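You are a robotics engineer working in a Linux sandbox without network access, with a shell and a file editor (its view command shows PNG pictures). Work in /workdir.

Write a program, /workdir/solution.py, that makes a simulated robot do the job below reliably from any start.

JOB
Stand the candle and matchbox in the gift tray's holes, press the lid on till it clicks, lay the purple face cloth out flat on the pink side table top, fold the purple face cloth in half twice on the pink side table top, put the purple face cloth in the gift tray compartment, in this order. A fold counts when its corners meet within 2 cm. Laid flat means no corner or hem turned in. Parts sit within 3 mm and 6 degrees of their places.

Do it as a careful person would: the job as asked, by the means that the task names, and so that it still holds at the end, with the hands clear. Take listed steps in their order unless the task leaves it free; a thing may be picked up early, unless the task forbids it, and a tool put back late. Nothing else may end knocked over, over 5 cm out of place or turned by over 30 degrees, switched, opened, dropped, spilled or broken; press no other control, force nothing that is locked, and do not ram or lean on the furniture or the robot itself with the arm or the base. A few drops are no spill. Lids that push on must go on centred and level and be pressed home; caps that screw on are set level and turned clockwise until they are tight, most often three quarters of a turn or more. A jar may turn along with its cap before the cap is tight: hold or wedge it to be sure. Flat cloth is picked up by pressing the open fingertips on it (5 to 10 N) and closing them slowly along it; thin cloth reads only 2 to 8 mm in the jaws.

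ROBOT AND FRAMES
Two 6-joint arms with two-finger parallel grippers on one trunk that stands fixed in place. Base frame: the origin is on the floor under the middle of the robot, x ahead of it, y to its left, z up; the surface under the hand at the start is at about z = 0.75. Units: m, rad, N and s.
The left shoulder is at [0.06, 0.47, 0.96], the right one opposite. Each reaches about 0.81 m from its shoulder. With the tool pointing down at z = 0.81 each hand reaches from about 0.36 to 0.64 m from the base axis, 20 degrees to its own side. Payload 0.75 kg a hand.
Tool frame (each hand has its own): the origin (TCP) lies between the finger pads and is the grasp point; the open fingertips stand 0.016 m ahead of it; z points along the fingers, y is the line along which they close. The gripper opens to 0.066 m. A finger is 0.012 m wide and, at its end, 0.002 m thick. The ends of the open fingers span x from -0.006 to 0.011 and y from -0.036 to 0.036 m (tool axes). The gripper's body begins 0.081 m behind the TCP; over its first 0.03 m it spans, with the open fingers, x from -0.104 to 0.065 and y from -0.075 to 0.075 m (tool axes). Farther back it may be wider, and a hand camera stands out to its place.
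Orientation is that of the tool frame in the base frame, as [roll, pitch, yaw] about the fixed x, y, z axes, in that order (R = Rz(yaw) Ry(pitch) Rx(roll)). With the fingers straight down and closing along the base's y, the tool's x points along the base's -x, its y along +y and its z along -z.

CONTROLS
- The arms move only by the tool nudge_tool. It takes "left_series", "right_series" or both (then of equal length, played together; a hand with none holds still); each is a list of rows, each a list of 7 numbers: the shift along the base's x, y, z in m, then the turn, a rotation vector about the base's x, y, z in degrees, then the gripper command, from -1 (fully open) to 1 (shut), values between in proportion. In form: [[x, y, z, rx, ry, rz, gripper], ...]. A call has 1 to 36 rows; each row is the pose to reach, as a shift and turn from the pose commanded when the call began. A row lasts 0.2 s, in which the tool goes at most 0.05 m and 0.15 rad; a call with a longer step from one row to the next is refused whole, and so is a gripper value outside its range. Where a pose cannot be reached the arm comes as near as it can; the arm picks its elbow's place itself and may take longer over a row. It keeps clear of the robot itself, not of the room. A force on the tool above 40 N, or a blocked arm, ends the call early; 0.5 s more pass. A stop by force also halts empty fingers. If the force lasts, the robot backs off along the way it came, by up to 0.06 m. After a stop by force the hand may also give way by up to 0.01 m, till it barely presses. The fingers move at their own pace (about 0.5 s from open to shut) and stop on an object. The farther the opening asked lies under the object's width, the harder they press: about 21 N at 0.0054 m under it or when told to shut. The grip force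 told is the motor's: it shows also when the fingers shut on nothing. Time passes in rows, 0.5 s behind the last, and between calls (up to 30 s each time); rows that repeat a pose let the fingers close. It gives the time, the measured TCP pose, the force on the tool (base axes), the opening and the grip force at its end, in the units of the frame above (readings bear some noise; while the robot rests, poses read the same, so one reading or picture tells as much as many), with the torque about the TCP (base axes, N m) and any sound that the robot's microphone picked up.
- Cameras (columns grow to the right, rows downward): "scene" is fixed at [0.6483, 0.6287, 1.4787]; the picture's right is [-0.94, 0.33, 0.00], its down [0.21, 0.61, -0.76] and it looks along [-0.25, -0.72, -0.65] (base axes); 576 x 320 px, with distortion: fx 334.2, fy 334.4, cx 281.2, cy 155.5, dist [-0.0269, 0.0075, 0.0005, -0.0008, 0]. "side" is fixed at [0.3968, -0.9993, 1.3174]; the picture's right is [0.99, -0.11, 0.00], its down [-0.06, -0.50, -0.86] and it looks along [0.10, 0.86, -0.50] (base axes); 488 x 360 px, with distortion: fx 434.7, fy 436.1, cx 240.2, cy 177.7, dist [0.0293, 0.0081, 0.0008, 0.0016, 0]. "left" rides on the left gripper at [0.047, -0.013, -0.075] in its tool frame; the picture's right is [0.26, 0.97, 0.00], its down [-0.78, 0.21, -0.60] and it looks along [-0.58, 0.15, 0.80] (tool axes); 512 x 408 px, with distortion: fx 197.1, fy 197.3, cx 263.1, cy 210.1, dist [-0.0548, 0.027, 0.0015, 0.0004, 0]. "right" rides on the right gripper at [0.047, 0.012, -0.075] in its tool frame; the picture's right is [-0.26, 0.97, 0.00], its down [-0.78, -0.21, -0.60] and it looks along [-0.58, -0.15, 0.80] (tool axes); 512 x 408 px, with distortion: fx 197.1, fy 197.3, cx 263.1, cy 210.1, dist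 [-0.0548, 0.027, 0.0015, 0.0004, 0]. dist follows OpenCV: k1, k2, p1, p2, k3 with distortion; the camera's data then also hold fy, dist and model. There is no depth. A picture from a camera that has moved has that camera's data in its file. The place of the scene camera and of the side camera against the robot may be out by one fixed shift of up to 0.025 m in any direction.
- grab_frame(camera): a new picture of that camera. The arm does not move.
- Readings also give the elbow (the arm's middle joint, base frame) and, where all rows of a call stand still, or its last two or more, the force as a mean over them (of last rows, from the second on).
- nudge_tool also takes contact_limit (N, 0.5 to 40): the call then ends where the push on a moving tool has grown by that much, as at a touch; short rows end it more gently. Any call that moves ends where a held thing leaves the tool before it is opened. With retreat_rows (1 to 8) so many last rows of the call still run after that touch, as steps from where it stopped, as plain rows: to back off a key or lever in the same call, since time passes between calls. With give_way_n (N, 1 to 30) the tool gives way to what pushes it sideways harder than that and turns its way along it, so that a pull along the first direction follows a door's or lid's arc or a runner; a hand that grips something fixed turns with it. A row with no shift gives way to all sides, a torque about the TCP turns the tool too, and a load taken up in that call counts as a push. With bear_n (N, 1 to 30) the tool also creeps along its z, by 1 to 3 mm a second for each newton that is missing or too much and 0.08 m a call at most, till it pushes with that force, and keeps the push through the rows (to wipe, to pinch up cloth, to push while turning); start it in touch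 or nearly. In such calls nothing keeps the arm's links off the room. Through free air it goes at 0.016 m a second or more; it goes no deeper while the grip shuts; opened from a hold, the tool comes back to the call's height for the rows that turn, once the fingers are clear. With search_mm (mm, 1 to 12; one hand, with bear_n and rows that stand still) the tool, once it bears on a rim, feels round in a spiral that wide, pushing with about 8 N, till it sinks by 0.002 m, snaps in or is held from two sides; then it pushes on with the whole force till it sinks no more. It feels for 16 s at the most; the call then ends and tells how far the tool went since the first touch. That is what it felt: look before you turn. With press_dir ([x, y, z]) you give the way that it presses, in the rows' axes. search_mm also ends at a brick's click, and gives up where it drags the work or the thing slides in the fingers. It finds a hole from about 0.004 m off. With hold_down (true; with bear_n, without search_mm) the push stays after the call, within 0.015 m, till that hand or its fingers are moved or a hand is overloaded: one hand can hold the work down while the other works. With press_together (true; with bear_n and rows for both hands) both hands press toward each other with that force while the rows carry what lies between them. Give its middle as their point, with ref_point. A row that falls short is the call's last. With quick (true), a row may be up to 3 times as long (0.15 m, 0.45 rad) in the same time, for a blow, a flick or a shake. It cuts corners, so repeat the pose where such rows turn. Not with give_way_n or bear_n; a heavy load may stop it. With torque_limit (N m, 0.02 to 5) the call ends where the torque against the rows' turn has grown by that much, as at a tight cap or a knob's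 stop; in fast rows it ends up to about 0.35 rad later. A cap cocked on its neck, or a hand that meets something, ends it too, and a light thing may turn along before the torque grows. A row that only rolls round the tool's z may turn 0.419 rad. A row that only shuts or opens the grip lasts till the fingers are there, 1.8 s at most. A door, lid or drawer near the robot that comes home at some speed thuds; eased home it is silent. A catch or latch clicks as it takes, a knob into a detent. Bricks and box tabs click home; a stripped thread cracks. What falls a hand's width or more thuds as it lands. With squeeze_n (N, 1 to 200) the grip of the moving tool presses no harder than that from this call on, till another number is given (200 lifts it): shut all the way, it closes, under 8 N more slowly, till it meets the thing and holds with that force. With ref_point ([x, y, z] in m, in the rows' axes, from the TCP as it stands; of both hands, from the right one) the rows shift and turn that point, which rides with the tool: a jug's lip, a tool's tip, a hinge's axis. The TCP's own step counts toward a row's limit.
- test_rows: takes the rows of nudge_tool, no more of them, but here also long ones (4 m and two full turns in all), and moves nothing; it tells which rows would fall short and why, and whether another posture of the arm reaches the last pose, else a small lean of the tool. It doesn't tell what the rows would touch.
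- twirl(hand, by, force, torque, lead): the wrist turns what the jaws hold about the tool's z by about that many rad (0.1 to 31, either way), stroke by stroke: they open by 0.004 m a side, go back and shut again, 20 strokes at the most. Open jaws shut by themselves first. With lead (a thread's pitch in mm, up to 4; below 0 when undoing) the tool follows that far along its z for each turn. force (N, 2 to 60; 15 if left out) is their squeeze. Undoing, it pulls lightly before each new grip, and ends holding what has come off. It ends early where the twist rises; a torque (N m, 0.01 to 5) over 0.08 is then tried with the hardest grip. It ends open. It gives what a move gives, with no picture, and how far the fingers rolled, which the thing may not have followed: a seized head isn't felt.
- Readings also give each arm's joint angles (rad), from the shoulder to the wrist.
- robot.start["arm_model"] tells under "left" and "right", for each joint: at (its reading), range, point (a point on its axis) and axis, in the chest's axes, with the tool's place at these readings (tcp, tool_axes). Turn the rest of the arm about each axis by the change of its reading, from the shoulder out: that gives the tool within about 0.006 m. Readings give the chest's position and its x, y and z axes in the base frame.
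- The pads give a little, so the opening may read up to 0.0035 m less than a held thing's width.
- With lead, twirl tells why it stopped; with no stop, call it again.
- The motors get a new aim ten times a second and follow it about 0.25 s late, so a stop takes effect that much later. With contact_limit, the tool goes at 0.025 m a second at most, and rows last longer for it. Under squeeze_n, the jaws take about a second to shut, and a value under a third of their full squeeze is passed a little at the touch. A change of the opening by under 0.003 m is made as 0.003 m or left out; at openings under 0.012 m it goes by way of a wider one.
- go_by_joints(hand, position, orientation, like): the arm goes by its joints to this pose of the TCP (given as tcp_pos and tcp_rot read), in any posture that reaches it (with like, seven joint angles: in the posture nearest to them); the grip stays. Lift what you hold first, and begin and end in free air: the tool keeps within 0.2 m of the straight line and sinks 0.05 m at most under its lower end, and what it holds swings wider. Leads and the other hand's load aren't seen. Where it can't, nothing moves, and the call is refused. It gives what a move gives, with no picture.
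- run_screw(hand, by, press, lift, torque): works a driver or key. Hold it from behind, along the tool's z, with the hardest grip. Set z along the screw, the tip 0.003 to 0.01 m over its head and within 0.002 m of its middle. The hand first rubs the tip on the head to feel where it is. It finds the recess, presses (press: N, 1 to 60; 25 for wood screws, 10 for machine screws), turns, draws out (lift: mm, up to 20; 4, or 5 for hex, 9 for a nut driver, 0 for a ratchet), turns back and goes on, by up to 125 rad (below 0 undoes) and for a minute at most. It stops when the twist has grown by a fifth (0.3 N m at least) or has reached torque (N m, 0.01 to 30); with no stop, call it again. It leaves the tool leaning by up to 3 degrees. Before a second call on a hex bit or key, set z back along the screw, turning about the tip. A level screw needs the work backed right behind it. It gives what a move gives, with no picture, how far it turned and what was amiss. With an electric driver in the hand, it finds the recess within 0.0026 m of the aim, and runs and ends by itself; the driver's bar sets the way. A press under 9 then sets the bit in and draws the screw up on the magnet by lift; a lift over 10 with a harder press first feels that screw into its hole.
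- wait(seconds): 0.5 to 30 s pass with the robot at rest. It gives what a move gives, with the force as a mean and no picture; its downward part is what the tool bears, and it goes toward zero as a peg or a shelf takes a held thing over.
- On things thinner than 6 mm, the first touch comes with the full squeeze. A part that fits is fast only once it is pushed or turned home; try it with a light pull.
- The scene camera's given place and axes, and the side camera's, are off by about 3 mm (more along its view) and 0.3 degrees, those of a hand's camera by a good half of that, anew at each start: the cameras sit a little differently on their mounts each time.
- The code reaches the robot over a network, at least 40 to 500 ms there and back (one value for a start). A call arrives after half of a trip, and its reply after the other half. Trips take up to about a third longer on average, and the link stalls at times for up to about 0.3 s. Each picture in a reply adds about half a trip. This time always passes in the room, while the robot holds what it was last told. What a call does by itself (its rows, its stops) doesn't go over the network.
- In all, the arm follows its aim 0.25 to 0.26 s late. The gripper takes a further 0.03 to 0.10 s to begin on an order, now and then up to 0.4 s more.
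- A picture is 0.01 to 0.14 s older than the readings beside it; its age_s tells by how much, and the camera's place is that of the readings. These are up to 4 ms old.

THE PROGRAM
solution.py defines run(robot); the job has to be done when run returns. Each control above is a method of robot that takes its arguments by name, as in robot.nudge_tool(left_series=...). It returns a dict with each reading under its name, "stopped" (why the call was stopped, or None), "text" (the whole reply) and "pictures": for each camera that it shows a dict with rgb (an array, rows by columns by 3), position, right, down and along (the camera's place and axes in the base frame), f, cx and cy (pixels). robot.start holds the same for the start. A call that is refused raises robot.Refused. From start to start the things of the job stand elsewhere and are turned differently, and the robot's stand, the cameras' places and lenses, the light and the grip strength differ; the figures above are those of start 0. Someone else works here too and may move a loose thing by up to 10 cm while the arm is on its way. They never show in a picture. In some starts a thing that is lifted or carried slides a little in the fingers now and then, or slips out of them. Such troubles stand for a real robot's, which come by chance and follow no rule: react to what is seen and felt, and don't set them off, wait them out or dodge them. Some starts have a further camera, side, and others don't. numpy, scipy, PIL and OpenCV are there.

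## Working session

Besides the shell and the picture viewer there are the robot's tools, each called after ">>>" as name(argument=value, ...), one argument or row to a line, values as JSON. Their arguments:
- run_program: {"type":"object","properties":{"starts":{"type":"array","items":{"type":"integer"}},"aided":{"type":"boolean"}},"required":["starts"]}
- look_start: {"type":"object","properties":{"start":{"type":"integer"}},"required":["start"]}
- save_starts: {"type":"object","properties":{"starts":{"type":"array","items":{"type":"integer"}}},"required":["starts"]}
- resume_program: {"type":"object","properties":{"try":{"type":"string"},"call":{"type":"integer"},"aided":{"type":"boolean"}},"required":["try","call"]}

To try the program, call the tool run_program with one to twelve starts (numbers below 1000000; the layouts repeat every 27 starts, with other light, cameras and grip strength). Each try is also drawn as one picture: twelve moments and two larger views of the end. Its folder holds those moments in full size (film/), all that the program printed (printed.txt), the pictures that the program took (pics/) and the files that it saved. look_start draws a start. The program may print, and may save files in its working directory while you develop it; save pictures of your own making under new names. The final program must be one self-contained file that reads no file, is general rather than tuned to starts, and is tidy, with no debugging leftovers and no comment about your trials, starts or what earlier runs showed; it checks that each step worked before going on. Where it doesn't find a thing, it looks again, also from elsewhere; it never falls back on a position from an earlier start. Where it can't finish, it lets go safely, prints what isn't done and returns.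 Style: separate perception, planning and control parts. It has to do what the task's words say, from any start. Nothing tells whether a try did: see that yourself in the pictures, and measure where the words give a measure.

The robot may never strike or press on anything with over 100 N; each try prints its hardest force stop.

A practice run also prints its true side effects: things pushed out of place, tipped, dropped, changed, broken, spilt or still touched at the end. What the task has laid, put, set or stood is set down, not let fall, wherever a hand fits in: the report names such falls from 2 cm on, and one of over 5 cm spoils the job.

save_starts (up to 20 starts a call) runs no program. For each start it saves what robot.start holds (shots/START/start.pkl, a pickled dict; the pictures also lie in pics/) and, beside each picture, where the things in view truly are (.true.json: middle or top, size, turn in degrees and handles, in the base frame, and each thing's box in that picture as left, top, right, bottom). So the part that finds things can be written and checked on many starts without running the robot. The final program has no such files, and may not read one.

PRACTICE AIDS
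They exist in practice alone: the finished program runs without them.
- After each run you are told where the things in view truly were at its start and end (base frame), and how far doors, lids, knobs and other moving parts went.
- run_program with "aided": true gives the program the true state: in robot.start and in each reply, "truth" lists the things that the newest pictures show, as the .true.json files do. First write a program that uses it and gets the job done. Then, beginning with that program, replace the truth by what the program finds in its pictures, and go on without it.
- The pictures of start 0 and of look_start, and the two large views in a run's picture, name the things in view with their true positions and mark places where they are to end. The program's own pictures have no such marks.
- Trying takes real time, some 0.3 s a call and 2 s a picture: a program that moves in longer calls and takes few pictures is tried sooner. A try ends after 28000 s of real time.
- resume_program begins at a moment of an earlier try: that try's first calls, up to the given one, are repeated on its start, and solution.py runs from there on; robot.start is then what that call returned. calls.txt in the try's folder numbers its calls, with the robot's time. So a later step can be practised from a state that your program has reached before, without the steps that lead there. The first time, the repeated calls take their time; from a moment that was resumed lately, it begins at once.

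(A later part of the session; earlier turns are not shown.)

>>> run_program(
  starts=[109,120,121,122,123,124,125,126,127,128,129,130],
  aided=true,
)

```text
start 109: the program ran to its end; ended at 358 s after 244 calls; force stops 0; side effects: none; picture: runs/037_start109/film.png
truly, at the start (base frame, m): lavender tin candle middle [0.589, -0.046, 0.776], turned 149.0 degrees; teal matchbox middle [0.445, -0.405, 0.768], turned -145.0 degrees; gold tin lid middle [0.367, -0.4, 0.758], turned 74.0 degrees; purple face cloth middle [0.598, -0.505, 0.77], its own corners [[0.608, -0.43, 0.754], [0.541, -0.504, 0.753], [0.6, -0.647, 0.753], [0.687, -0.429, 0.754]], 34% lying open; pink side table top top [0.533, -0.058, 0.75], turned -90.0 degrees; gift tray compartment top [0.412, -0.141, 0.755], turned -90.0 degrees; green paint tube cap middle [0.657, 0.579, 0.911], turned 178.0 degrees; pink glass bead middle [0.444, 0.567, 0.757], turned -50.0 degrees; dropper bottle cap middle [0.661, 0.682, 0.948], turned -90.0 degrees; pink fragrance oil bottle cap middle [0.683, 0.632, 0.958], turned -90.0 degrees; yellow fragrance oil bottle cap middle [0.651, 0.722, 0.962], turned -90.0 degrees; green glass bead middle [0.463, 0.587, 0.756], turned -10.0 degrees; green resin bow middle [0.444, 0.593, 0.752], turned -110.0 degrees; curled wax shaving middle [0.377, 0.579, 0.751], turned -2.0 degrees; curled wax shaving middle [0.41, 0.611, 0.751], turned 33.0 degrees; black resin bow middle [0.437, 0.623, 0.752], turned -90.0 degrees
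truly, at the end (base frame, m): lavender tin candle middle [0.454, -0.28, 0.781], turned 136.0 degrees; teal matchbox middle [0.356, -0.279, 0.773], turned -90.0 degrees; gold tin lid middle [0.454, -0.28, 0.802], turned 87.0 degrees; purple face cloth middle [0.412, -0.143, 0.768], its own corners [[0.47, -0.075, 0.764], [0.472, -0.063, 0.772], [0.477, -0.078, 0.778], [0.469, -0.077, 0.759]], 26% lying open; pink side table top top [0.533, -0.058, 0.75], turned -90.0 degrees; gift tray compartment top [0.412, -0.142, 0.755], turned -90.0 degrees; wooden gift tray middle [0.412, -0.181, 0.762], turned -90.0 degrees; small film bag middle [0.493, 0.506, 0.752]; snow globe middle [0.669, 0.475, 0.894], turned -90.0 degrees; steel tweezers middle [0.318, 0.592, 0.754], turned 1.0 degrees; tweezers leaf middle [0.305, 0.601, 0.755], turned to -0.0 degrees (shut 6.0, open 0.0); white thread spool middle [0.646, 0.402, 0.778], turned -90.0 degrees; boxed eraser middle [0.656, 0.356, 0.782], turned -94.0 degrees; clear craft case lid middle [0.681, 0.341, 0.82], turned to -0.0 degrees (shut 0.0, open 170.0); pink bauble middle [0.655, 0.28, 0.785], turned -90.0 degrees; teal mini stamp middle [0.663, 0.399, 0.782], turned -90.0 degrees
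truly, parts that move: tweezers leaf turns from 6 (shut) to 0 (open) degrees: -0 at the start, -0 to -0 on the way, -0 at the end; clear craft case lid turns from 0 (shut) to 170 (open) degrees: -0 at the start, -0 to -0 on the way, -0 at the end; upper organiser drawer slides from 0 (shut) to 62 (open) mm: 0 at the start, 0 to 0 on the way, 0 at the end; bright pink case lid turns from 0 (shut) to 170 (open) degrees: 0 at the start, 0 to 0 on the way, 0 at the end; pale pink case lid turns from 0 (shut) to 170 (open) degrees: 0 at the start, 0 to 0 on the way, 0 at the end; lower organiser drawer slides from 0 (shut) to 62 (open) mm: 0 at the start, 0 to 0 on the way, 0 at the end; pink table drawer slides from 0 (shut) to 210 (open) mm: 0 at the start, 0 to 0 on the way, 0 at the end
calls 244 real 783

start 120: the program ran to its end; ended at 667 s after 372 calls; force stops 0; side effects: bead bag on the floor; face cloth on the floor; bead bag was pushed out of place; picture: runs/037_start120/film.png
truly, at the start (base frame, m): lavender tin candle middle [0.64, -0.086, 0.776], turned -71.0 degrees; teal matchbox middle [0.347, -0.428, 0.768], turned -59.0 degrees; gold tin lid middle [0.588, -0.286, 0.758], turned -105.0 degrees; purple face cloth middle [0.577, -0.506, 0.771], its own corners [[0.577, -0.429, 0.753], [0.525, -0.514, 0.753], [0.613, -0.644, 0.753], [0.648, -0.421, 0.754]], 34% lying open; pink side table top top [0.533, -0.058, 0.75], turned -90.0 degrees; gift tray compartment top [0.412, -0.141, 0.755], turned -90.0 degrees; curled wax shaving middle [0.413, 0.597, 0.751], turned 50.0 degrees; curled wax shaving middle [0.415, 0.586, 0.751], turned 45.0 degrees; pink glass bead middle [0.444, 0.567, 0.757], turned -50.0 degrees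; curled wax shaving middle [0.421, 0.58, 0.751], turned 47.0 degrees; curled wax shaving middle [0.41, 0.611, 0.751], turned 33.0 degrees; curled wax shaving middle [0.405, 0.567, 0.751], turned 0.0 degrees; curled wax shaving middle [0.388, 0.568, 0.751], turned 105.0 degrees; curled wax shaving middle [0.377, 0.579, 0.751], turned -2.0 degrees; curled wax shaving middle [0.402, 0.618, 0.751], turned 21.0 degrees; curled wax shaving middle [0.379, 0.568, 0.751], turned 81.0 degrees
truly, at the end (base frame, m): lavender tin candle middle [0.453, -0.287, 0.781], turned -79.0 degrees; teal matchbox middle [0.356, -0.285, 0.773], turned 89.0 degrees; gold tin lid middle [0.453, -0.287, 0.802], turned -99.0 degrees; purple face cloth middle [-0.331, -0.615, 0.018], its own corners [[-0.358, -0.68, 0.013], [-0.361, -0.717, 0.007], [-0.274, -0.534, 0.018], [-0.3, -0.522, 0.016]], 31% lying open; pink side table top top [0.533, -0.058, 0.75], turned -90.0 degrees; gift tray compartment top [0.414, -0.149, 0.755], turned -91.0 degrees; wooden gift tray middle [0.413, -0.188, 0.762], turned -91.0 degrees; purple glass bead middle [0.478, 0.574, 0.756], turned 50.0 degrees; steel tweezers middle [0.318, 0.592, 0.754], turned 1.0 degrees; tweezers leaf middle [0.305, 0.601, 0.755], turned to -0.0 degrees (shut 6.0, open 0.0); snow globe middle [0.669, 0.475, 0.894], turned -90.0 degrees; white thread spool middle [0.646, 0.402, 0.778], turned -90.0 degrees; boxed eraser middle [0.656, 0.356, 0.782], turned -94.0 degrees; clear craft case lid middle [0.681, 0.341, 0.82], turned to -0.0 degrees (shut 0.0, open 170.0); candle tin middle [0.337, 0.639, 0.763], turned -90.0 degrees; pink bauble middle [0.655, 0.28, 0.785], turned -90.0 degrees
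truly, parts that move: tweezers leaf turns from 6 (shut) to 0 (open) degrees: -0 at the start, -0 to -0 on the way, -0 at the end; clear craft case lid turns from 0 (shut) to 170 (open) degrees: -0 at the start, -0 to -0 on the way, -0 at the end; upper organiser drawer slides from 0 (shut) to 62 (open) mm: 0 at the start, 0 to 0 on the way, 0 at the end; bright pink case lid turns from 0 (shut) to 170 (open) degrees: 0 at the start, 0 to 0 on the way, 0 at the end; pale pink case lid turns from 0 (shut) to 170 (open) degrees: 0 at the start, 0 to 0 on the way, 0 at the end; pink table drawer slides from 0 (shut) to 210 (open) mm: 0 at the start, 0 to 0 on the way, 0 at the end
Stopped: the cloth was not found. Not done: lay the cloth out and fold it twice; put the cloth in the compartment.
calls 372 real 3413

start 121: the program ran to its end; ended at 1588 s after 818 calls; force stops 0; side effects: none; picture: runs/037_start121/film.png
truly, at the start (base frame, m): lavender tin candle middle [0.597, -0.164, 0.776], turned 7.0 degrees; teal matchbox middle [0.432, -0.459, 0.768], turned -12.0 degrees; gold tin lid middle [0.618, -0.264, 0.758], turned -89.0 degrees; purple face cloth middle [0.53, -0.464, 0.771], its own corners [[0.507, -0.391, 0.757], [0.481, -0.494, 0.753], [0.599, -0.587, 0.753], [0.577, -0.368, 0.754]], 33% lying open; pink side table top top [0.533, -0.058, 0.75], turned -90.0 degrees; gift tray compartment top [0.412, -0.141, 0.755], turned -90.0 degrees; wooden gift tray middle [0.412, -0.18, 0.762], turned -90.0 degrees; toy frog middle [0.702, 0.053, 0.814], turned -104.0 degrees
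truly, at the end (base frame, m): lavender tin candle middle [0.455, -0.28, 0.781], turned 4.0 degrees; teal matchbox middle [0.356, -0.28, 0.773], turned 90.0 degrees; gold tin lid middle [0.455, -0.28, 0.803], turned -84.0 degrees; purple face cloth middle [0.412, -0.142, 0.769], its own corners [[0.48, -0.072, 0.767], [0.47, -0.072, 0.779], [0.479, -0.087, 0.758], [0.477, -0.08, 0.762]], 25% lying open; pink side table top top [0.533, -0.058, 0.75], turned -90.0 degrees; gift tray compartment top [0.413, -0.142, 0.755], turned -90.0 degrees; wooden gift tray middle [0.412, -0.181, 0.762], turned -90.0 degrees; small film bag middle [0.493, 0.506, 0.752]; steel tweezers middle [0.318, 0.592, 0.754], turned 1.0 degrees; snow globe middle [0.669, 0.475, 0.894], turned -90.0 degrees; white thread spool middle [0.646, 0.402, 0.778], turned -90.0 degrees; boxed eraser middle [0.656, 0.356, 0.782], turned -94.0 degrees; clear craft case lid middle [0.681, 0.341, 0.82], turned to -0.0 degrees (shut 0.0, open 170.0); pink bauble middle [0.655, 0.28, 0.785], turned -90.0 degrees; teal mini stamp middle [0.663, 0.399, 0.782], turned -90.0 degrees; upper organiser drawer middle [0.666, 0.477, 0.816], slid to 0.0 (shut 0.0, open 0.062)
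truly, parts that move: clear craft case lid turns from 0 (shut) to 170 (open) degrees: -0 at the start, -0 to -0 on the way, -0 at the end; pale pink case lid turns from 0 (shut) to 170 (open) degrees: 0 at the start, 0 to 0 on the way, 0 at the end; tweezers leaf turns from 6 (shut) to 0 (open) degrees: -0 at the start, -0 to -0 on the way, -0 at the end; upper organiser drawer slides from 0 (shut) to 62 (open) mm: 0 at the start, 0 to 0 on the way, 0 at the end; bright pink case lid turns from 0 (shut) to 170 (open) degrees: 0 at the start, 0 to 0 on the way, 0 at the end; lower organiser drawer slides from 0 (shut) to 62 (open) mm: 0 at the start, 0 to 0 on the way, 0 at the end; pink table drawer slides from 0 (shut) to 210 (open) mm: 0 at the start, 0 to 0 on the way, 0 at the end
calls 818 real 3650

start 122: the program ran to its end; ended at 1806 s after 1172 calls; force stops 0; side effects: none; picture: runs/037_start122/film.png
truly, at the start (base frame, m): lavender tin candle middle [0.649, -0.109, 0.776], turned 65.0 degrees; teal matchbox middle [0.323, -0.38, 0.768], turned 130.0 degrees; gold tin lid middle [0.637, -0.201, 0.758], turned 77.0 degrees; purple face cloth middle [0.514, -0.456, 0.771], its own corners [[0.515, -0.375, 0.757], [0.46, -0.462, 0.753], [0.536, -0.597, 0.753], [0.589, -0.377, 0.755]], 34% lying open; pink side table top top [0.533, -0.058, 0.75], turned -90.0 degrees; gift tray compartment top [0.412, -0.141, 0.755], turned -90.0 degrees; wooden gift tray middle [0.412, -0.18, 0.762], turned -90.0 degrees
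truly, at the end (base frame, m): lavender tin candle middle [0.455, -0.279, 0.781], turned 60.0 degrees; teal matchbox middle [0.357, -0.28, 0.773], turned -90.0 degrees; gold tin lid middle [0.455, -0.279, 0.802], turned 78.0 degrees; purple face cloth middle [0.41, -0.139, 0.769], its own corners [[0.47, -0.063, 0.764], [0.465, -0.065, 0.772], [0.477, -0.081, 0.759], [0.471, -0.078, 0.763]], 26% lying open; pink side table top top [0.533, -0.058, 0.75], turned -90.0 degrees; gift tray compartment top [0.413, -0.141, 0.755], turned -90.0 degrees; wooden gift tray middle [0.413, -0.18, 0.762], turned -90.0 degrees; steel tweezers middle [0.318, 0.592, 0.754], turned 1.0 degrees; tweezers leaf middle [0.305, 0.6, 0.755], turned to -0.0 degrees (shut 6.0, open 0.0); snow globe middle [0.67, 0.475, 0.894], turned -90.0 degrees; white thread spool middle [0.647, 0.402, 0.778], turned -90.0 degrees; boxed eraser middle [0.656, 0.356, 0.782], turned -94.0 degrees; clear craft case lid middle [0.681, 0.341, 0.82], turned to -0.0 degrees (shut 0.0, open 170.0); pink bauble middle [0.655, 0.28, 0.785], turned -90.0 degrees; teal mini stamp middle [0.663, 0.399, 0.782], turned -90.0 degrees; candle tin middle [0.337, 0.639, 0.763], turned -90.0 degrees
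truly, parts that move: tweezers leaf turns from 6 (shut) to 0 (open) degrees: -0 at the start, -0 to -0 on the way, -0 at the end; clear craft case lid turns from 0 (shut) to 170 (open) degrees: -0 at the start, -0 to -0 on the way, -0 at the end; pale pink case lid turns from 0 (shut) to 170 (open) degrees: 0 at the start, 0 to 0 on the way, 0 at the end; upper organiser drawer slides from 0 (shut) to 62 (open) mm: 0 at the start, 0 to 0 on the way, 0 at the end; bright pink case lid turns from 0 (shut) to 170 (open) degrees: 0 at the start, 0 to 0 on the way, 0 at the end; pink table drawer slides from 0 (shut) to 210 (open) mm: 0 at the start, 0 to 0 on the way, 0 at the end; lower organiser drawer slides from 0 (shut) to 62 (open) mm: 0 at the start, 0 to 0 on the way, 0 at the end
calls 1172 real 4409

start 123: the program ran to its end; ended at 461 s after 268 calls; force stops 0; side effects: none; picture: runs/037_start123/film.png
truly, at the start (base frame, m): lavender tin candle middle [0.663, -0.146, 0.776], turned 1.0 degrees; teal matchbox middle [0.371, -0.4, 0.768], turned -13.0 degrees; gold tin lid middle [0.603, -0.279, 0.758], turned -44.0 degrees; purple face cloth middle [0.552, -0.462, 0.77], its own corners [[0.533, -0.394, 0.754], [0.498, -0.489, 0.753], [0.619, -0.602, 0.753], [0.593, -0.352, 0.753]], 37% lying open; pink side table top top [0.533, -0.058, 0.75], turned -90.0 degrees; gift tray compartment top [0.412, -0.141, 0.755], turned -90.0 degrees; wooden gift tray middle [0.412, -0.18, 0.762], turned -90.0 degrees; toy frog middle [0.702, 0.053, 0.814], turned -104.0 degrees; toy mouse middle [0.708, 0.104, 0.803], turned -104.0 degrees; toy duck middle [0.71, 0.138, 0.792], turned -98.0 degrees; toy crab middle [0.698, 0.176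, 0.797], turned -98.0 degrees; toy owl middle [0.762, 0.051, 0.846], turned -104.0 degrees; toy pig middle [0.761, 0.099, 0.847], turned -104.0 degrees; toy lamb middle [0.698, 0.212, 0.796], turned -98.0 degrees; clear display stand middle [0.734, 0.126, 0.783], turned -90.0 degrees; toy chick middle [0.762, 0.148, 0.847], turned -104.0 degrees
truly, at the end (base frame, m): lavender tin candle middle [0.455, -0.28, 0.781], turned 0.0 degrees; teal matchbox middle [0.358, -0.28, 0.773], turned 90.0 degrees; gold tin lid middle [0.455, -0.28, 0.802], turned -37.0 degrees; purple face cloth middle [0.41, -0.136, 0.768], its own corners [[0.473, -0.061, 0.77], [0.471, -0.068, 0.764], [0.473, -0.071, 0.758], [0.473, -0.074, 0.78]], 26% lying open; pink side table top top [0.533, -0.058, 0.75], turned -90.0 degrees; gift tray compartment top [0.414, -0.142, 0.755], turned -90.0 degrees; wooden gift tray middle [0.414, -0.181, 0.762], turned -90.0 degrees; small film bag middle [0.493, 0.506, 0.752]; pink table drawer middle [0.427, 0.387, 0.675], slid to 0.0 (shut 0.0, open 0.21); snow globe middle [0.669, 0.475, 0.894], turned -90.0 degrees; white thread spool middle [0.646, 0.402, 0.778], turned -90.0 degrees; boxed eraser middle [0.656, 0.356, 0.782], turned -94.0 degrees; clear craft case lid middle [0.681, 0.341, 0.82], turned to -0.0 degrees (shut 0.0, open 170.0); pink bauble middle [0.655, 0.28, 0.785], turned -90.0 degrees; teal mini stamp middle [0.663, 0.399, 0.782], turned -90.0 degrees; upper organiser drawer middle [0.666, 0.477, 0.816], slid to 0.0 (shut 0.0, open 0.062)
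truly, parts that move: pink table drawer slides from 0 (shut) to 210 (open) mm: 0 at the start, 0 to 0 on the way, 0 at the end; clear craft case lid turns from 0 (shut) to 170 (open) degrees: -0 at the start, -0 to -0 on the way, -0 at the end; upper organiser drawer slides from 0 (shut) to 62 (open) mm: 0 at the start, 0 to 0 on the way, 0 at the end; pale pink case lid turns from 0 (shut) to 170 (open) degrees: 0 at the start, 0 to 0 on the way, 0 at the end; bright pink case lid turns from 0 (shut) to 170 (open) degrees: 0 at the start, 0 to 0 on the way, 0 at the end; tweezers leaf turns from 6 (shut) to 0 (open) degrees: -0 at the start, -0 to -0 on the way, -0 at the end
calls 268 real 1036

start 124: the program ran to its end; ended at 384 s after 243 calls; force stops 0; side effects: none; picture: runs/037_start124/film.png
truly, at the start (base frame, m): lavender tin candle middle [0.594, -0.073, 0.776], turned -84.0 degrees; teal matchbox middle [0.34, -0.372, 0.768], turned 28.0 degrees; gold tin lid middle [0.61, -0.277, 0.758], turned -91.0 degrees; purple face cloth middle [0.613, -0.489, 0.772], its own corners [[0.621, -0.413, 0.753], [0.563, -0.491, 0.753], [0.626, -0.63, 0.753], [0.702, -0.422, 0.754]], 33% lying open; pink side table top top [0.533, -0.058, 0.75], turned -90.0 degrees; gift tray compartment top [0.412, -0.141, 0.755], turned -90.0 degrees; curled wax shaving middle [0.413, 0.596, 0.751], turned 50.0 degrees; curled wax shaving middle [0.415, 0.586, 0.751], turned 45.0 degrees; curled wax shaving middle [0.41, 0.611, 0.751], turned 33.0 degrees; pink glass bead middle [0.444, 0.567, 0.757], turned -50.0 degrees; curled wax shaving middle [0.421, 0.58, 0.751], turned 47.0 degrees; curled wax shaving middle [0.402, 0.618, 0.751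], turned 21.0 degrees; curled wax shaving middle [0.378, 0.579, 0.751], turned -2.0 degrees; curled wax shaving middle [0.405, 0.567, 0.751], turned 0.0 degrees; curled wax shaving middle [0.388, 0.568, 0.751], turned 105.0 degrees; curled wax shaving middle [0.378, 0.615, 0.751], turned 53.0 degrees
truly, at the end (base frame, m): lavender tin candle middle [0.458, -0.278, 0.781], turned -95.0 degrees; teal matchbox middle [0.359, -0.279, 0.773], turned 90.0 degrees; gold tin lid middle [0.458, -0.278, 0.803], turned -84.0 degrees; purple face cloth middle [0.415, -0.139, 0.768], its own corners [[0.475, -0.077, 0.775], [0.474, -0.068, 0.758], [0.475, -0.066, 0.764], [0.477, -0.065, 0.77]], 25% lying open; pink side table top top [0.533, -0.058, 0.75], turned -90.0 degrees; gift tray compartment top [0.415, -0.14, 0.755], turned -90.0 degrees; wooden gift tray middle [0.415, -0.179, 0.762], turned -90.0 degrees; small film bag middle [0.494, 0.506, 0.752]; steel tweezers middle [0.318, 0.592, 0.754], turned 1.0 degrees; snow globe middle [0.67, 0.475, 0.894], turned -90.0 degrees; tweezers leaf middle [0.305, 0.6, 0.755], turned to -0.0 degrees (shut 6.0, open 0.0); white thread spool middle [0.647, 0.402, 0.778], turned -90.0 degrees; boxed eraser middle [0.656, 0.356, 0.782], turned -94.0 degrees; clear craft case lid middle [0.681, 0.341, 0.82], turned to -0.0 degrees (shut 0.0, open 170.0); pink bauble middle [0.655, 0.28, 0.785], turned -90.0 degrees; teal mini stamp middle [0.663, 0.399, 0.782], turned -90.0 degrees
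truly, parts that move: tweezers leaf turns from 6 (shut) to 0 (open) degrees: -0 at the start, -0 to -0 on the way, -0 at the end; clear craft case lid turns from 0 (shut) to 170 (open) degrees: -0 at the start, -0 to -0 on the way, -0 at the end; upper organiser drawer slides from 0 (shut) to 62 (open) mm: 0 at the start, 0 to 0 on the way, 0 at the end; bright pink case lid turns from 0 (shut) to 170 (open) degrees: 0 at the start, 0 to 0 on the way, 0 at the end; pale pink case lid turns from 0 (shut) to 170 (open) degrees: 0 at the start, 0 to 0 on the way, 0 at the end; pink table drawer slides from 0 (shut) to 210 (open) mm: 0 at the start, 0 to 0 on the way, 0 at the end
calls 243 real 778

start 125: the program ran to its end; ended at 608 s after 352 calls; force stops 0; side effects: none; picture: runs/037_start125/film.png
truly, at the start (base frame, m): lavender tin candle middle [0.548, -0.247, 0.776], turned -179.0 degrees; teal matchbox middle [0.355, -0.398, 0.768], turned -119.0 degrees; gold tin lid middle [0.586, -0.123, 0.758], turned -67.0 degrees; purple face cloth middle [0.496, -0.488, 0.773], its own corners [[0.477, -0.419, 0.756], [0.457, -0.518, 0.753], [0.565, -0.615, 0.753], [0.517, -0.406, 0.753]], 31% lying open; pink side table top top [0.483, -0.058, 0.75], turned -90.0 degrees; gift tray compartment top [0.362, -0.141, 0.755], turned -90.0 degrees; wooden gift tray middle [0.362, -0.18, 0.762], turned -90.0 degrees; toy frog middle [0.652, 0.053, 0.814], turned -104.0 degrees; toy mouse middle [0.658, 0.104, 0.803], turned -104.0 degrees; toy duck middle [0.66, 0.138, 0.792], turned -98.0 degrees; toy crab middle [0.648, 0.176, 0.797], turned -98.0 degrees; toy owl middle [0.712, 0.051, 0.846], turned -104.0 degrees; toy pig middle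 [0.711, 0.099, 0.847], turned -104.0 degrees; toy lamb middle [0.648, 0.212, 0.796], turned -98.0 degrees; clear display stand middle [0.684, 0.126, 0.783], turned -90.0 degrees; toy chick middle [0.712, 0.148, 0.847], turned -104.0 degrees
truly, at the end (base frame, m): lavender tin candle middle [0.405, -0.278, 0.781], turned -172.0 degrees; teal matchbox middle [0.307, -0.278, 0.773], turned -90.0 degrees; gold tin lid middle [0.405, -0.278, 0.802], turned -70.0 degrees; purple face cloth middle [0.36, -0.136, 0.769], its own corners [[0.424, -0.071, 0.758], [0.415, -0.068, 0.763], [0.417, -0.063, 0.768], [0.42, -0.066, 0.774]], 26% lying open; pink side table top top [0.483, -0.058, 0.75], turned -90.0 degrees; gift tray compartment top [0.364, -0.14, 0.755], turned -90.0 degrees; wooden gift tray middle [0.364, -0.179, 0.762], turned -90.0 degrees; small film bag middle [0.443, 0.506, 0.752]; steel tweezers middle [0.268, 0.592, 0.754], turned 1.0 degrees; snow globe middle [0.619, 0.475, 0.894], turned -90.0 degrees; tweezers leaf middle [0.255, 0.601, 0.755], turned to -0.0 degrees (shut 6.0, open 0.0); white thread spool middle [0.596, 0.402, 0.778], turned -90.0 degrees; boxed eraser middle [0.606, 0.356, 0.782], turned -94.0 degrees; clear craft case lid middle [0.631, 0.341, 0.82], turned to -0.0 degrees (shut 0.0, open 170.0); pink bauble middle [0.605, 0.28, 0.785], turned -90.0 degrees; teal mini stamp middle [0.613, 0.399, 0.782], turned -90.0 degrees
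truly, parts that move: clear craft case lid turns from 0 (shut) to 170 (open) degrees: -0 at the start, -0 to -0 on the way, -0 at the end; upper organiser drawer slides from 0 (shut) to 62 (open) mm: 0 at the start, 0 to 0 on the way, 0 at the end; tweezers leaf turns from 6 (shut) to 0 (open) degrees: -0 at the start, -0 to -0 on the way, -0 at the end; bright pink case lid turns from 0 (shut) to 170 (open) degrees: 0 at the start, 0 to 0 on the way, 0 at the end; pale pink case lid turns from 0 (shut) to 170 (open) degrees: 0 at the start, 0 to 0 on the way, 0 at the end; lower organiser drawer slides from 0 (shut) to 62 (open) mm: 0 at the start, 0 to 0 on the way, 0 at the end; pink table drawer slides from 0 (shut) to 210 (open) mm: 0 at the start, 0 to 0 on the way, 0 at the end
calls 352 real 1362

start 126: the program ran to its end; ended at 635 s after 414 calls; force stops 0; side effects: none; picture: runs/037_start126/film.png
truly, at the start (base frame, m): lavender tin candle middle [0.615, -0.088, 0.776], turned 7.0 degrees; teal matchbox middle [0.627, -0.298, 0.768], turned 114.0 degrees; gold tin lid middle [0.604, -0.207, 0.758], turned 0.0 degrees; purple face cloth middle [0.515, -0.473, 0.771], its own corners [[0.521, -0.395, 0.753], [0.464, -0.477, 0.753], [0.53, -0.614, 0.753], [0.598, -0.395, 0.754]], 34% lying open; pink side table top top [0.533, -0.058, 0.75], turned -90.0 degrees; gift tray compartment top [0.412, -0.141, 0.755], turned -90.0 degrees; curled wax shaving middle [0.402, 0.618, 0.751], turned 21.0 degrees; curled wax shaving middle [0.41, 0.611, 0.751], turned 33.0 degrees; curled wax shaving middle [0.378, 0.615, 0.751], turned 53.0 degrees; curled wax shaving middle [0.413, 0.597, 0.751], turned 50.0 degrees; curled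 wax shaving middle [0.387, 0.631, 0.751], turned 26.0 degrees; candle tin middle [0.337, 0.639, 0.763], turned -90.0 degrees; curled wax shaving middle [0.415, 0.586, 0.751], turned 45.0 degrees; curled wax shaving middle [0.409, 0.63, 0.751], turned 43.0 degrees; curled wax shaving middle [0.374, 0.627, 0.751], turned 78.0 degrees; curled wax shaving middle [0.377, 0.579, 0.751], turned -2.0 degrees
truly, at the end (base frame, m): lavender tin candle middle [0.454, -0.278, 0.781], turned -2.0 degrees; teal matchbox middle [0.357, -0.278, 0.773], turned 90.0 degrees; gold tin lid middle [0.454, -0.278, 0.802], turned -1.0 degrees; purple face cloth middle [0.414, -0.135, 0.768], its own corners [[0.48, -0.066, 0.758], [0.479, -0.066, 0.764], [0.481, -0.069, 0.77], [0.48, -0.08, 0.776]], 24% lying open; pink side table top top [0.533, -0.058, 0.75], turned -90.0 degrees; gift tray compartment top [0.413, -0.14, 0.755], turned -90.0 degrees; wooden gift tray middle [0.413, -0.179, 0.762], turned -90.0 degrees; small film bag middle [0.493, 0.506, 0.752]; steel tweezers middle [0.318, 0.592, 0.754], turned 1.0 degrees; snow globe middle [0.669, 0.475, 0.894], turned -90.0 degrees; white thread spool middle [0.646, 0.402, 0.778], turned -90.0 degrees; boxed eraser middle [0.656, 0.356, 0.782], turned -94.0 degrees; clear craft case lid middle [0.681, 0.341, 0.82], turned to -0.0 degrees (shut 0.0, open 170.0); pink bauble middle [0.655, 0.28, 0.785], turned -90.0 degrees; teal mini stamp middle [0.663, 0.399, 0.782], turned -90.0 degrees; upper organiser drawer middle [0.666, 0.477, 0.816], slid to 0.0 (shut 0.0, open 0.062)
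truly, parts that move: clear craft case lid turns from 0 (shut) to 170 (open) degrees: -0 at the start, -0 to -0 on the way, -0 at the end; upper organiser drawer slides from 0 (shut) to 62 (open) mm: 0 at the start, 0 to 0 on the way, 0 at the end; bright pink case lid turns from 0 (shut) to 170 (open) degrees: 0 at the start, 0 to 0 on the way, 0 at the end; pale pink case lid turns from 0 (shut) to 170 (open) degrees: 0 at the start, 0 to 0 on the way, 0 at the end; pink table drawer slides from 0 (shut) to 210 (open) mm: 0 at the start, 0 to 0 on the way, 0 at the end; tweezers leaf turns from 6 (shut) to 0 (open) degrees: -0 at the start, -0 to -0 on the way, -0 at the end
calls 414 real 1427

start 127: the program ran to its end; ended at 880 s after 577 calls; force stops 0; side effects: none; picture: runs/037_start127/film.png
truly, at the start (base frame, m): lavender tin candle middle [0.594, -0.069, 0.776], turned -102.0 degrees; teal matchbox middle [0.342, -0.371, 0.768], turned 27.0 degrees; gold tin lid middle [0.43, -0.407, 0.758], turned 90.0 degrees; purple face cloth middle [0.564, -0.435, 0.771], its own corners [[0.564, -0.357, 0.753], [0.51, -0.441, 0.753], [0.59, -0.574, 0.753], [0.64, -0.352, 0.754]], 34% lying open; pink side table top top [0.533, -0.058, 0.75], turned -90.0 degrees; gift tray compartment top [0.412, -0.141, 0.755], turned -90.0 degrees; wooden gift tray middle [0.412, -0.18, 0.762], turned -90.0 degrees; pink glass bead middle [0.444, 0.567, 0.757], turned -50.0 degrees; curled wax shaving middle [0.415, 0.586, 0.751], turned 45.0 degrees; curled wax shaving middle [0.413, 0.597, 0.751], turned 50.0 degrees; green paint tube cap middle [0.657, 0.579, 0.911], turned 178.0 degrees; curled wax shaving middle [0.377, 0.579, 0.751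], turned -2.0 degrees; curled wax shaving middle [0.41, 0.611, 0.751], turned 33.0 degrees; green glass bead middle [0.463, 0.587, 0.756], turned -10.0 degrees; green resin bow middle [0.444, 0.593, 0.752], turned -110.0 degrees; curled wax shaving middle [0.366, 0.567, 0.751], turned 55.0 degrees
truly, at the end (base frame, m): lavender tin candle middle [0.451, -0.28, 0.781], turned -110.0 degrees; teal matchbox middle [0.354, -0.279, 0.773], turned 91.0 degrees; gold tin lid middle [0.451, -0.28, 0.802], turned 108.0 degrees; purple face cloth middle [0.408, -0.139, 0.768], its own corners [[0.47, -0.071, 0.759], [0.463, -0.077, 0.775], [0.472, -0.069, 0.768], [0.464, -0.065, 0.763]], 26% lying open; pink side table top top [0.533, -0.058, 0.75], turned -90.0 degrees; gift tray compartment top [0.41, -0.142, 0.755], turned -90.0 degrees; wooden gift tray middle [0.41, -0.181, 0.762], turned -90.0 degrees; small film bag middle [0.493, 0.506, 0.752]; pink table drawer middle [0.427, 0.387, 0.675], slid to 0.0 (shut 0.0, open 0.21); steel tweezers middle [0.318, 0.592, 0.754], turned 1.0 degrees; snow globe middle [0.669, 0.475, 0.894], turned -90.0 degrees; tweezers leaf middle [0.305, 0.601, 0.755], turned to -0.0 degrees (shut 6.0, open 0.0); white thread spool middle [0.646, 0.402, 0.778], turned -90.0 degrees; boxed eraser middle [0.656, 0.356, 0.782], turned -94.0 degrees; clear craft case lid middle [0.681, 0.341, 0.82], turned to -0.0 degrees (shut 0.0, open 170.0); pink bauble middle [0.655, 0.28, 0.785], turned -90.0 degrees
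truly, parts that move: pink table drawer slides from 0 (shut) to 210 (open) mm: 0 at the start, 0 to 0 on the way, 0 at the end; tweezers leaf turns from 6 (shut) to 0 (open) degrees: -0 at the start, -0 to -0 on the way, -0 at the end; clear craft case lid turns from 0 (shut) to 170 (open) degrees: -0 at the start, -0 to -0 on the way, -0 at the end; upper organiser drawer slides from 0 (shut) to 62 (open) mm: 0 at the start, 0 to 0 on the way, 0 at the end; bright pink case lid turns from 0 (shut) to 170 (open) degrees: 0 at the start, 0 to 0 on the way, 0 at the end; pale pink case lid turns from 0 (shut) to 170 (open) degrees: 0 at the start, 0 to 0 on the way, 0 at the end
calls 577 real 2204

start 128: the program ran to its end; ended at 291 s after 207 calls; force stops 0; side effects: none; picture: runs/037_start128/film.png
truly, at the start (base frame, m): lavender tin candle middle [0.539, -0.08, 0.776], turned -169.0 degrees; teal matchbox middle [0.388, -0.494, 0.768], turned -29.0 degrees; gold tin lid middle [0.527, -0.295, 0.758], turned -174.0 degrees; purple face cloth middle [0.484, -0.473, 0.771], its own corners [[0.472, -0.391, 0.756], [0.439, -0.481, 0.753], [0.559, -0.587, 0.753], [0.542, -0.376, 0.754]], 32% lying open; pink side table top top [0.483, -0.058, 0.75], turned -90.0 degrees; gift tray compartment top [0.362, -0.141, 0.755], turned -90.0 degrees; pink glass bead middle [0.394, 0.567, 0.757], turned -50.0 degrees; green glass bead middle [0.413, 0.587, 0.756], turned -10.0 degrees; purple glass bead middle [0.428, 0.574, 0.756], turned 50.0 degrees; yellow glass bead middle [0.425, 0.609, 0.756], turned -70.0 degrees; green resin bow middle [0.394, 0.593, 0.752], turned -110.0 degrees; cream glass bead middle [0.44, 0.604, 0.755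], turned 30.0 degrees; brown resin bow middle [0.408, 0.61, 0.752], turned -15.0 degrees; black resin bow middle [0.445, 0.586, 0.752], turned 10.0 degrees; grey glass bead middle [0.424, 0.626, 0.756], turned -90.0 degrees; curled wax shaving middle [0.371, 0.58, 0.751], turned 47.0 degrees
truly, at the end (base frame, m): lavender tin candle middle [0.405, -0.279, 0.781], turned -178.0 degrees; teal matchbox middle [0.307, -0.279, 0.773], turned 90.0 degrees; gold tin lid middle [0.405, -0.279, 0.803], turned -164.0 degrees; purple face cloth middle [0.364, -0.139, 0.768], its own corners [[0.431, -0.069, 0.771], [0.432, -0.075, 0.765], [0.43, -0.076, 0.759], [0.428, -0.081, 0.781]], 25% lying open; pink side table top top [0.483, -0.058, 0.75], turned -90.0 degrees; gift tray compartment top [0.362, -0.141, 0.755], turned -90.0 degrees; wooden gift tray middle [0.362, -0.18, 0.762], turned -90.0 degrees; snow globe middle [0.62, 0.475, 0.894], turned -90.0 degrees; white thread spool middle [0.597, 0.402, 0.778], turned -90.0 degrees; boxed eraser middle [0.606, 0.356, 0.782], turned -94.0 degrees; clear craft case lid middle [0.631, 0.341, 0.82], turned to -0.0 degrees (shut 0.0, open 170.0); pink bauble middle [0.605, 0.28, 0.785], turned -90.0 degrees; teal mini stamp middle [0.613, 0.399, 0.782], turned -90.0 degrees; upper organiser drawer middle [0.616, 0.477, 0.816], slid to 0.0 (shut 0.0, open 0.062); clear craft case middle [0.644, 0.341, 0.82], turned -90.0 degrees; pale pink case lid middle [0.668, 0.382, 0.842], turned to 0.0 degrees (shut 0.0, open 170.0)
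truly, parts that move: clear craft case lid turns from 0 (shut) to 170 (open) degrees: -0 at the start, -0 to -0 on the way, -0 at the end; upper organiser drawer slides from 0 (shut) to 62 (open) mm: 0 at the start, 0 to 0 on the way, 0 at the end; pale pink case lid turns from 0 (shut) to 170 (open) degrees: 0 at the start, 0 to 0 on the way, 0 at the end; bright pink case lid turns from 0 (shut) to 170 (open) degrees: 0 at the start, 0 to 0 on the way, 0 at the end; tweezers leaf turns from 6 (shut) to 0 (open) degrees: -0 at the start, -0 to -0 on the way, -0 at the end
calls 207 real 615

start 129: the program ran to its end; ended at 723 s after 430 calls; force stops 0; side effects: none; picture: runs/037_start129/film.png
truly, at the start (base frame, m): lavender tin candle middle [0.667, -0.186, 0.776], turned 136.0 degrees; teal matchbox middle [0.421, -0.473, 0.768], turned -77.0 degrees; gold tin lid middle [0.574, -0.276, 0.758], turned 77.0 degrees; purple face cloth middle [0.618, -0.431, 0.772], its own corners [[0.62, -0.35, 0.755], [0.569, -0.438, 0.753], [0.639, -0.57, 0.753], [0.694, -0.356, 0.756]], 33% lying open; pink side table top top [0.533, -0.058, 0.75], turned -90.0 degrees; gift tray compartment top [0.412, -0.141, 0.755], turned -90.0 degrees; wooden gift tray middle [0.412, -0.18, 0.762], turned -90.0 degrees; toy frog middle [0.702, 0.053, 0.814], turned -104.0 degrees; toy mouse middle [0.708, 0.104, 0.803], turned -104.0 degrees; toy duck middle [0.71, 0.138, 0.792], turned -98.0 degrees; toy crab middle [0.698, 0.176, 0.797], turned -98.0 degrees; toy owl middle [0.762, 0.051, 0.846], turned -104.0 degrees; toy pig middle [0.761, 0.099, 0.847], turned -104.0 degrees; toy lamb middle [0.698, 0.212, 0.796], turned -98.0 degrees;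 clear display stand middle [0.734, 0.126, 0.783], turned -90.0 degrees; pink bauble middle [0.655, 0.28, 0.785], turned -90.0 degrees
truly, at the end (base frame, m): lavender tin candle middle [0.452, -0.279, 0.781], turned 138.0 degrees; teal matchbox middle [0.354, -0.278, 0.773], turned 90.0 degrees; gold tin lid middle [0.452, -0.279, 0.802], turned 85.0 degrees; purple face cloth middle [0.409, -0.137, 0.768], its own corners [[0.47, -0.064, 0.769], [0.47, -0.067, 0.777], [0.472, -0.074, 0.758], [0.463, -0.069, 0.765]], 25% lying open; pink side table top top [0.533, -0.058, 0.75], turned -90.0 degrees; gift tray compartment top [0.411, -0.141, 0.755], turned -90.0 degrees; wooden gift tray middle [0.411, -0.18, 0.762], turned -90.0 degrees; small film bag middle [0.493, 0.506, 0.752]; steel tweezers middle [0.318, 0.592, 0.754], turned 1.0 degrees; snow globe middle [0.669, 0.475, 0.894], turned -90.0 degrees; tweezers leaf middle [0.305, 0.601, 0.755], turned to -0.0 degrees (shut 6.0, open 0.0); white thread spool middle [0.646, 0.402, 0.778], turned -90.0 degrees; boxed eraser middle [0.656, 0.356, 0.782], turned -94.0 degrees; clear craft case lid middle [0.681, 0.341, 0.82], turned to -0.0 degrees (shut 0.0, open 170.0); pink bauble middle [0.655, 0.28, 0.785], turned -90.0 degrees; teal mini stamp middle [0.663, 0.399, 0.782], turned -90.0 degrees
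truly, parts that move: tweezers leaf turns from 6 (shut) to 0 (open) degrees: -0 at the start, -0 to -0 on the way, -0 at the end; clear craft case lid turns from 0 (shut) to 170 (open) degrees: -0 at the start, -0 to -0 on the way, -0 at the end; upper organiser drawer slides from 0 (shut) to 62 (open) mm: 0 at the start, 0 to 0 on the way, 0 at the end; bright pink case lid turns from 0 (shut) to 170 (open) degrees: 0 at the start, 0 to 0 on the way, 0 at the end; pale pink case lid turns from 0 (shut) to 170 (open) degrees: 0 at the start, 0 to 0 on the way, 0 at the end; pink table drawer slides from 0 (shut) to 210 (open) mm: 0 at the start, 0 to 0 on the way, 0 at the end
calls 430 real 1630

start 130: the program ran to its end; ended at 481 s after 336 calls; force stops 0; side effects: none; picture: runs/037_start130/film.png
truly, at the start (base frame, m): lavender tin candle middle [0.574, -0.143, 0.776], turned -25.0 degrees; teal matchbox middle [0.619, -0.243, 0.768], turned 100.0 degrees; gold tin lid middle [0.396, -0.371, 0.758], turned -177.0 degrees; purple face cloth middle [0.537, -0.473, 0.771], its own corners [[0.537, -0.395, 0.753], [0.484, -0.482, 0.753], [0.572, -0.611, 0.753], [0.607, -0.388, 0.754]], 33% lying open; pink side table top top [0.533, -0.058, 0.75], turned -90.0 degrees; gift tray compartment top [0.412, -0.141, 0.755], turned -90.0 degrees; wooden gift tray middle [0.412, -0.18, 0.762], turned -90.0 degrees; toy frog middle [0.702, 0.053, 0.814], turned -104.0 degrees; toy mouse middle [0.708, 0.104, 0.803], turned -104.0 degrees; toy duck middle [0.71, 0.138, 0.792], turned -98.0 degrees; toy crab middle [0.698, 0.176, 0.797], turned -98.0 degrees; toy owl middle [0.762, 0.051, 0.846], turned -104.0 degrees; toy pig middle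 [0.761, 0.099, 0.847], turned -104.0 degrees; clear display stand middle [0.734, 0.126, 0.783], turned -90.0 degrees; toy lamb middle [0.698, 0.212, 0.796], turned -98.0 degrees
truly, at the end (base frame, m): lavender tin candle middle [0.454, -0.28, 0.781], turned -32.0 degrees; teal matchbox middle [0.356, -0.28, 0.773], turned 90.0 degrees; gold tin lid middle [0.454, -0.28, 0.802], turned -168.0 degrees; purple face cloth middle [0.408, -0.137, 0.768], its own corners [[0.469, -0.064, 0.758], [0.458, -0.065, 0.758], [0.476, -0.077, 0.773], [0.472, -0.067, 0.763]], 26% lying open; pink side table top top [0.533, -0.058, 0.75], turned -90.0 degrees; gift tray compartment top [0.412, -0.142, 0.755], turned -90.0 degrees; wooden gift tray middle [0.412, -0.181, 0.762], turned -90.0 degrees; small film bag middle [0.493, 0.506, 0.752]; snow globe middle [0.669, 0.475, 0.894], turned -90.0 degrees; steel tweezers middle [0.318, 0.592, 0.754], turned 1.0 degrees; white thread spool middle [0.646, 0.402, 0.778], turned -90.0 degrees; boxed eraser middle [0.656, 0.356, 0.782], turned -94.0 degrees; clear craft case lid middle [0.681, 0.341, 0.82], turned to -0.0 degrees (shut 0.0, open 170.0); pink bauble middle [0.655, 0.28, 0.785], turned -90.0 degrees; teal mini stamp middle [0.663, 0.399, 0.782], turned -90.0 degrees; upper organiser drawer middle [0.666, 0.477, 0.816], slid to 0.0 (shut 0.0, open 0.062)
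truly, parts that move: clear craft case lid turns from 0 (shut) to 170 (open) degrees: -0 at the start, -0 to -0 on the way, -0 at the end; upper organiser drawer slides from 0 (shut) to 62 (open) mm: 0 at the start, 0 to 0 on the way, 0 at the end; pale pink case lid turns from 0 (shut) to 170 (open) degrees: 0 at the start, 0 to 0 on the way, 0 at the end; bright pink case lid turns from 0 (shut) to 170 (open) degrees: 0 at the start, 0 to 0 on the way, 0 at the end; tweezers leaf turns from 6 (shut) to 0 (open) degrees: -0 at the start, -0 to -0 on the way, -0 at the end; pink table drawer slides from 0 (shut) to 210 (open) mm: 0 at the start, 0 to 0 on the way, 0 at the end
calls 336 real 1113
```

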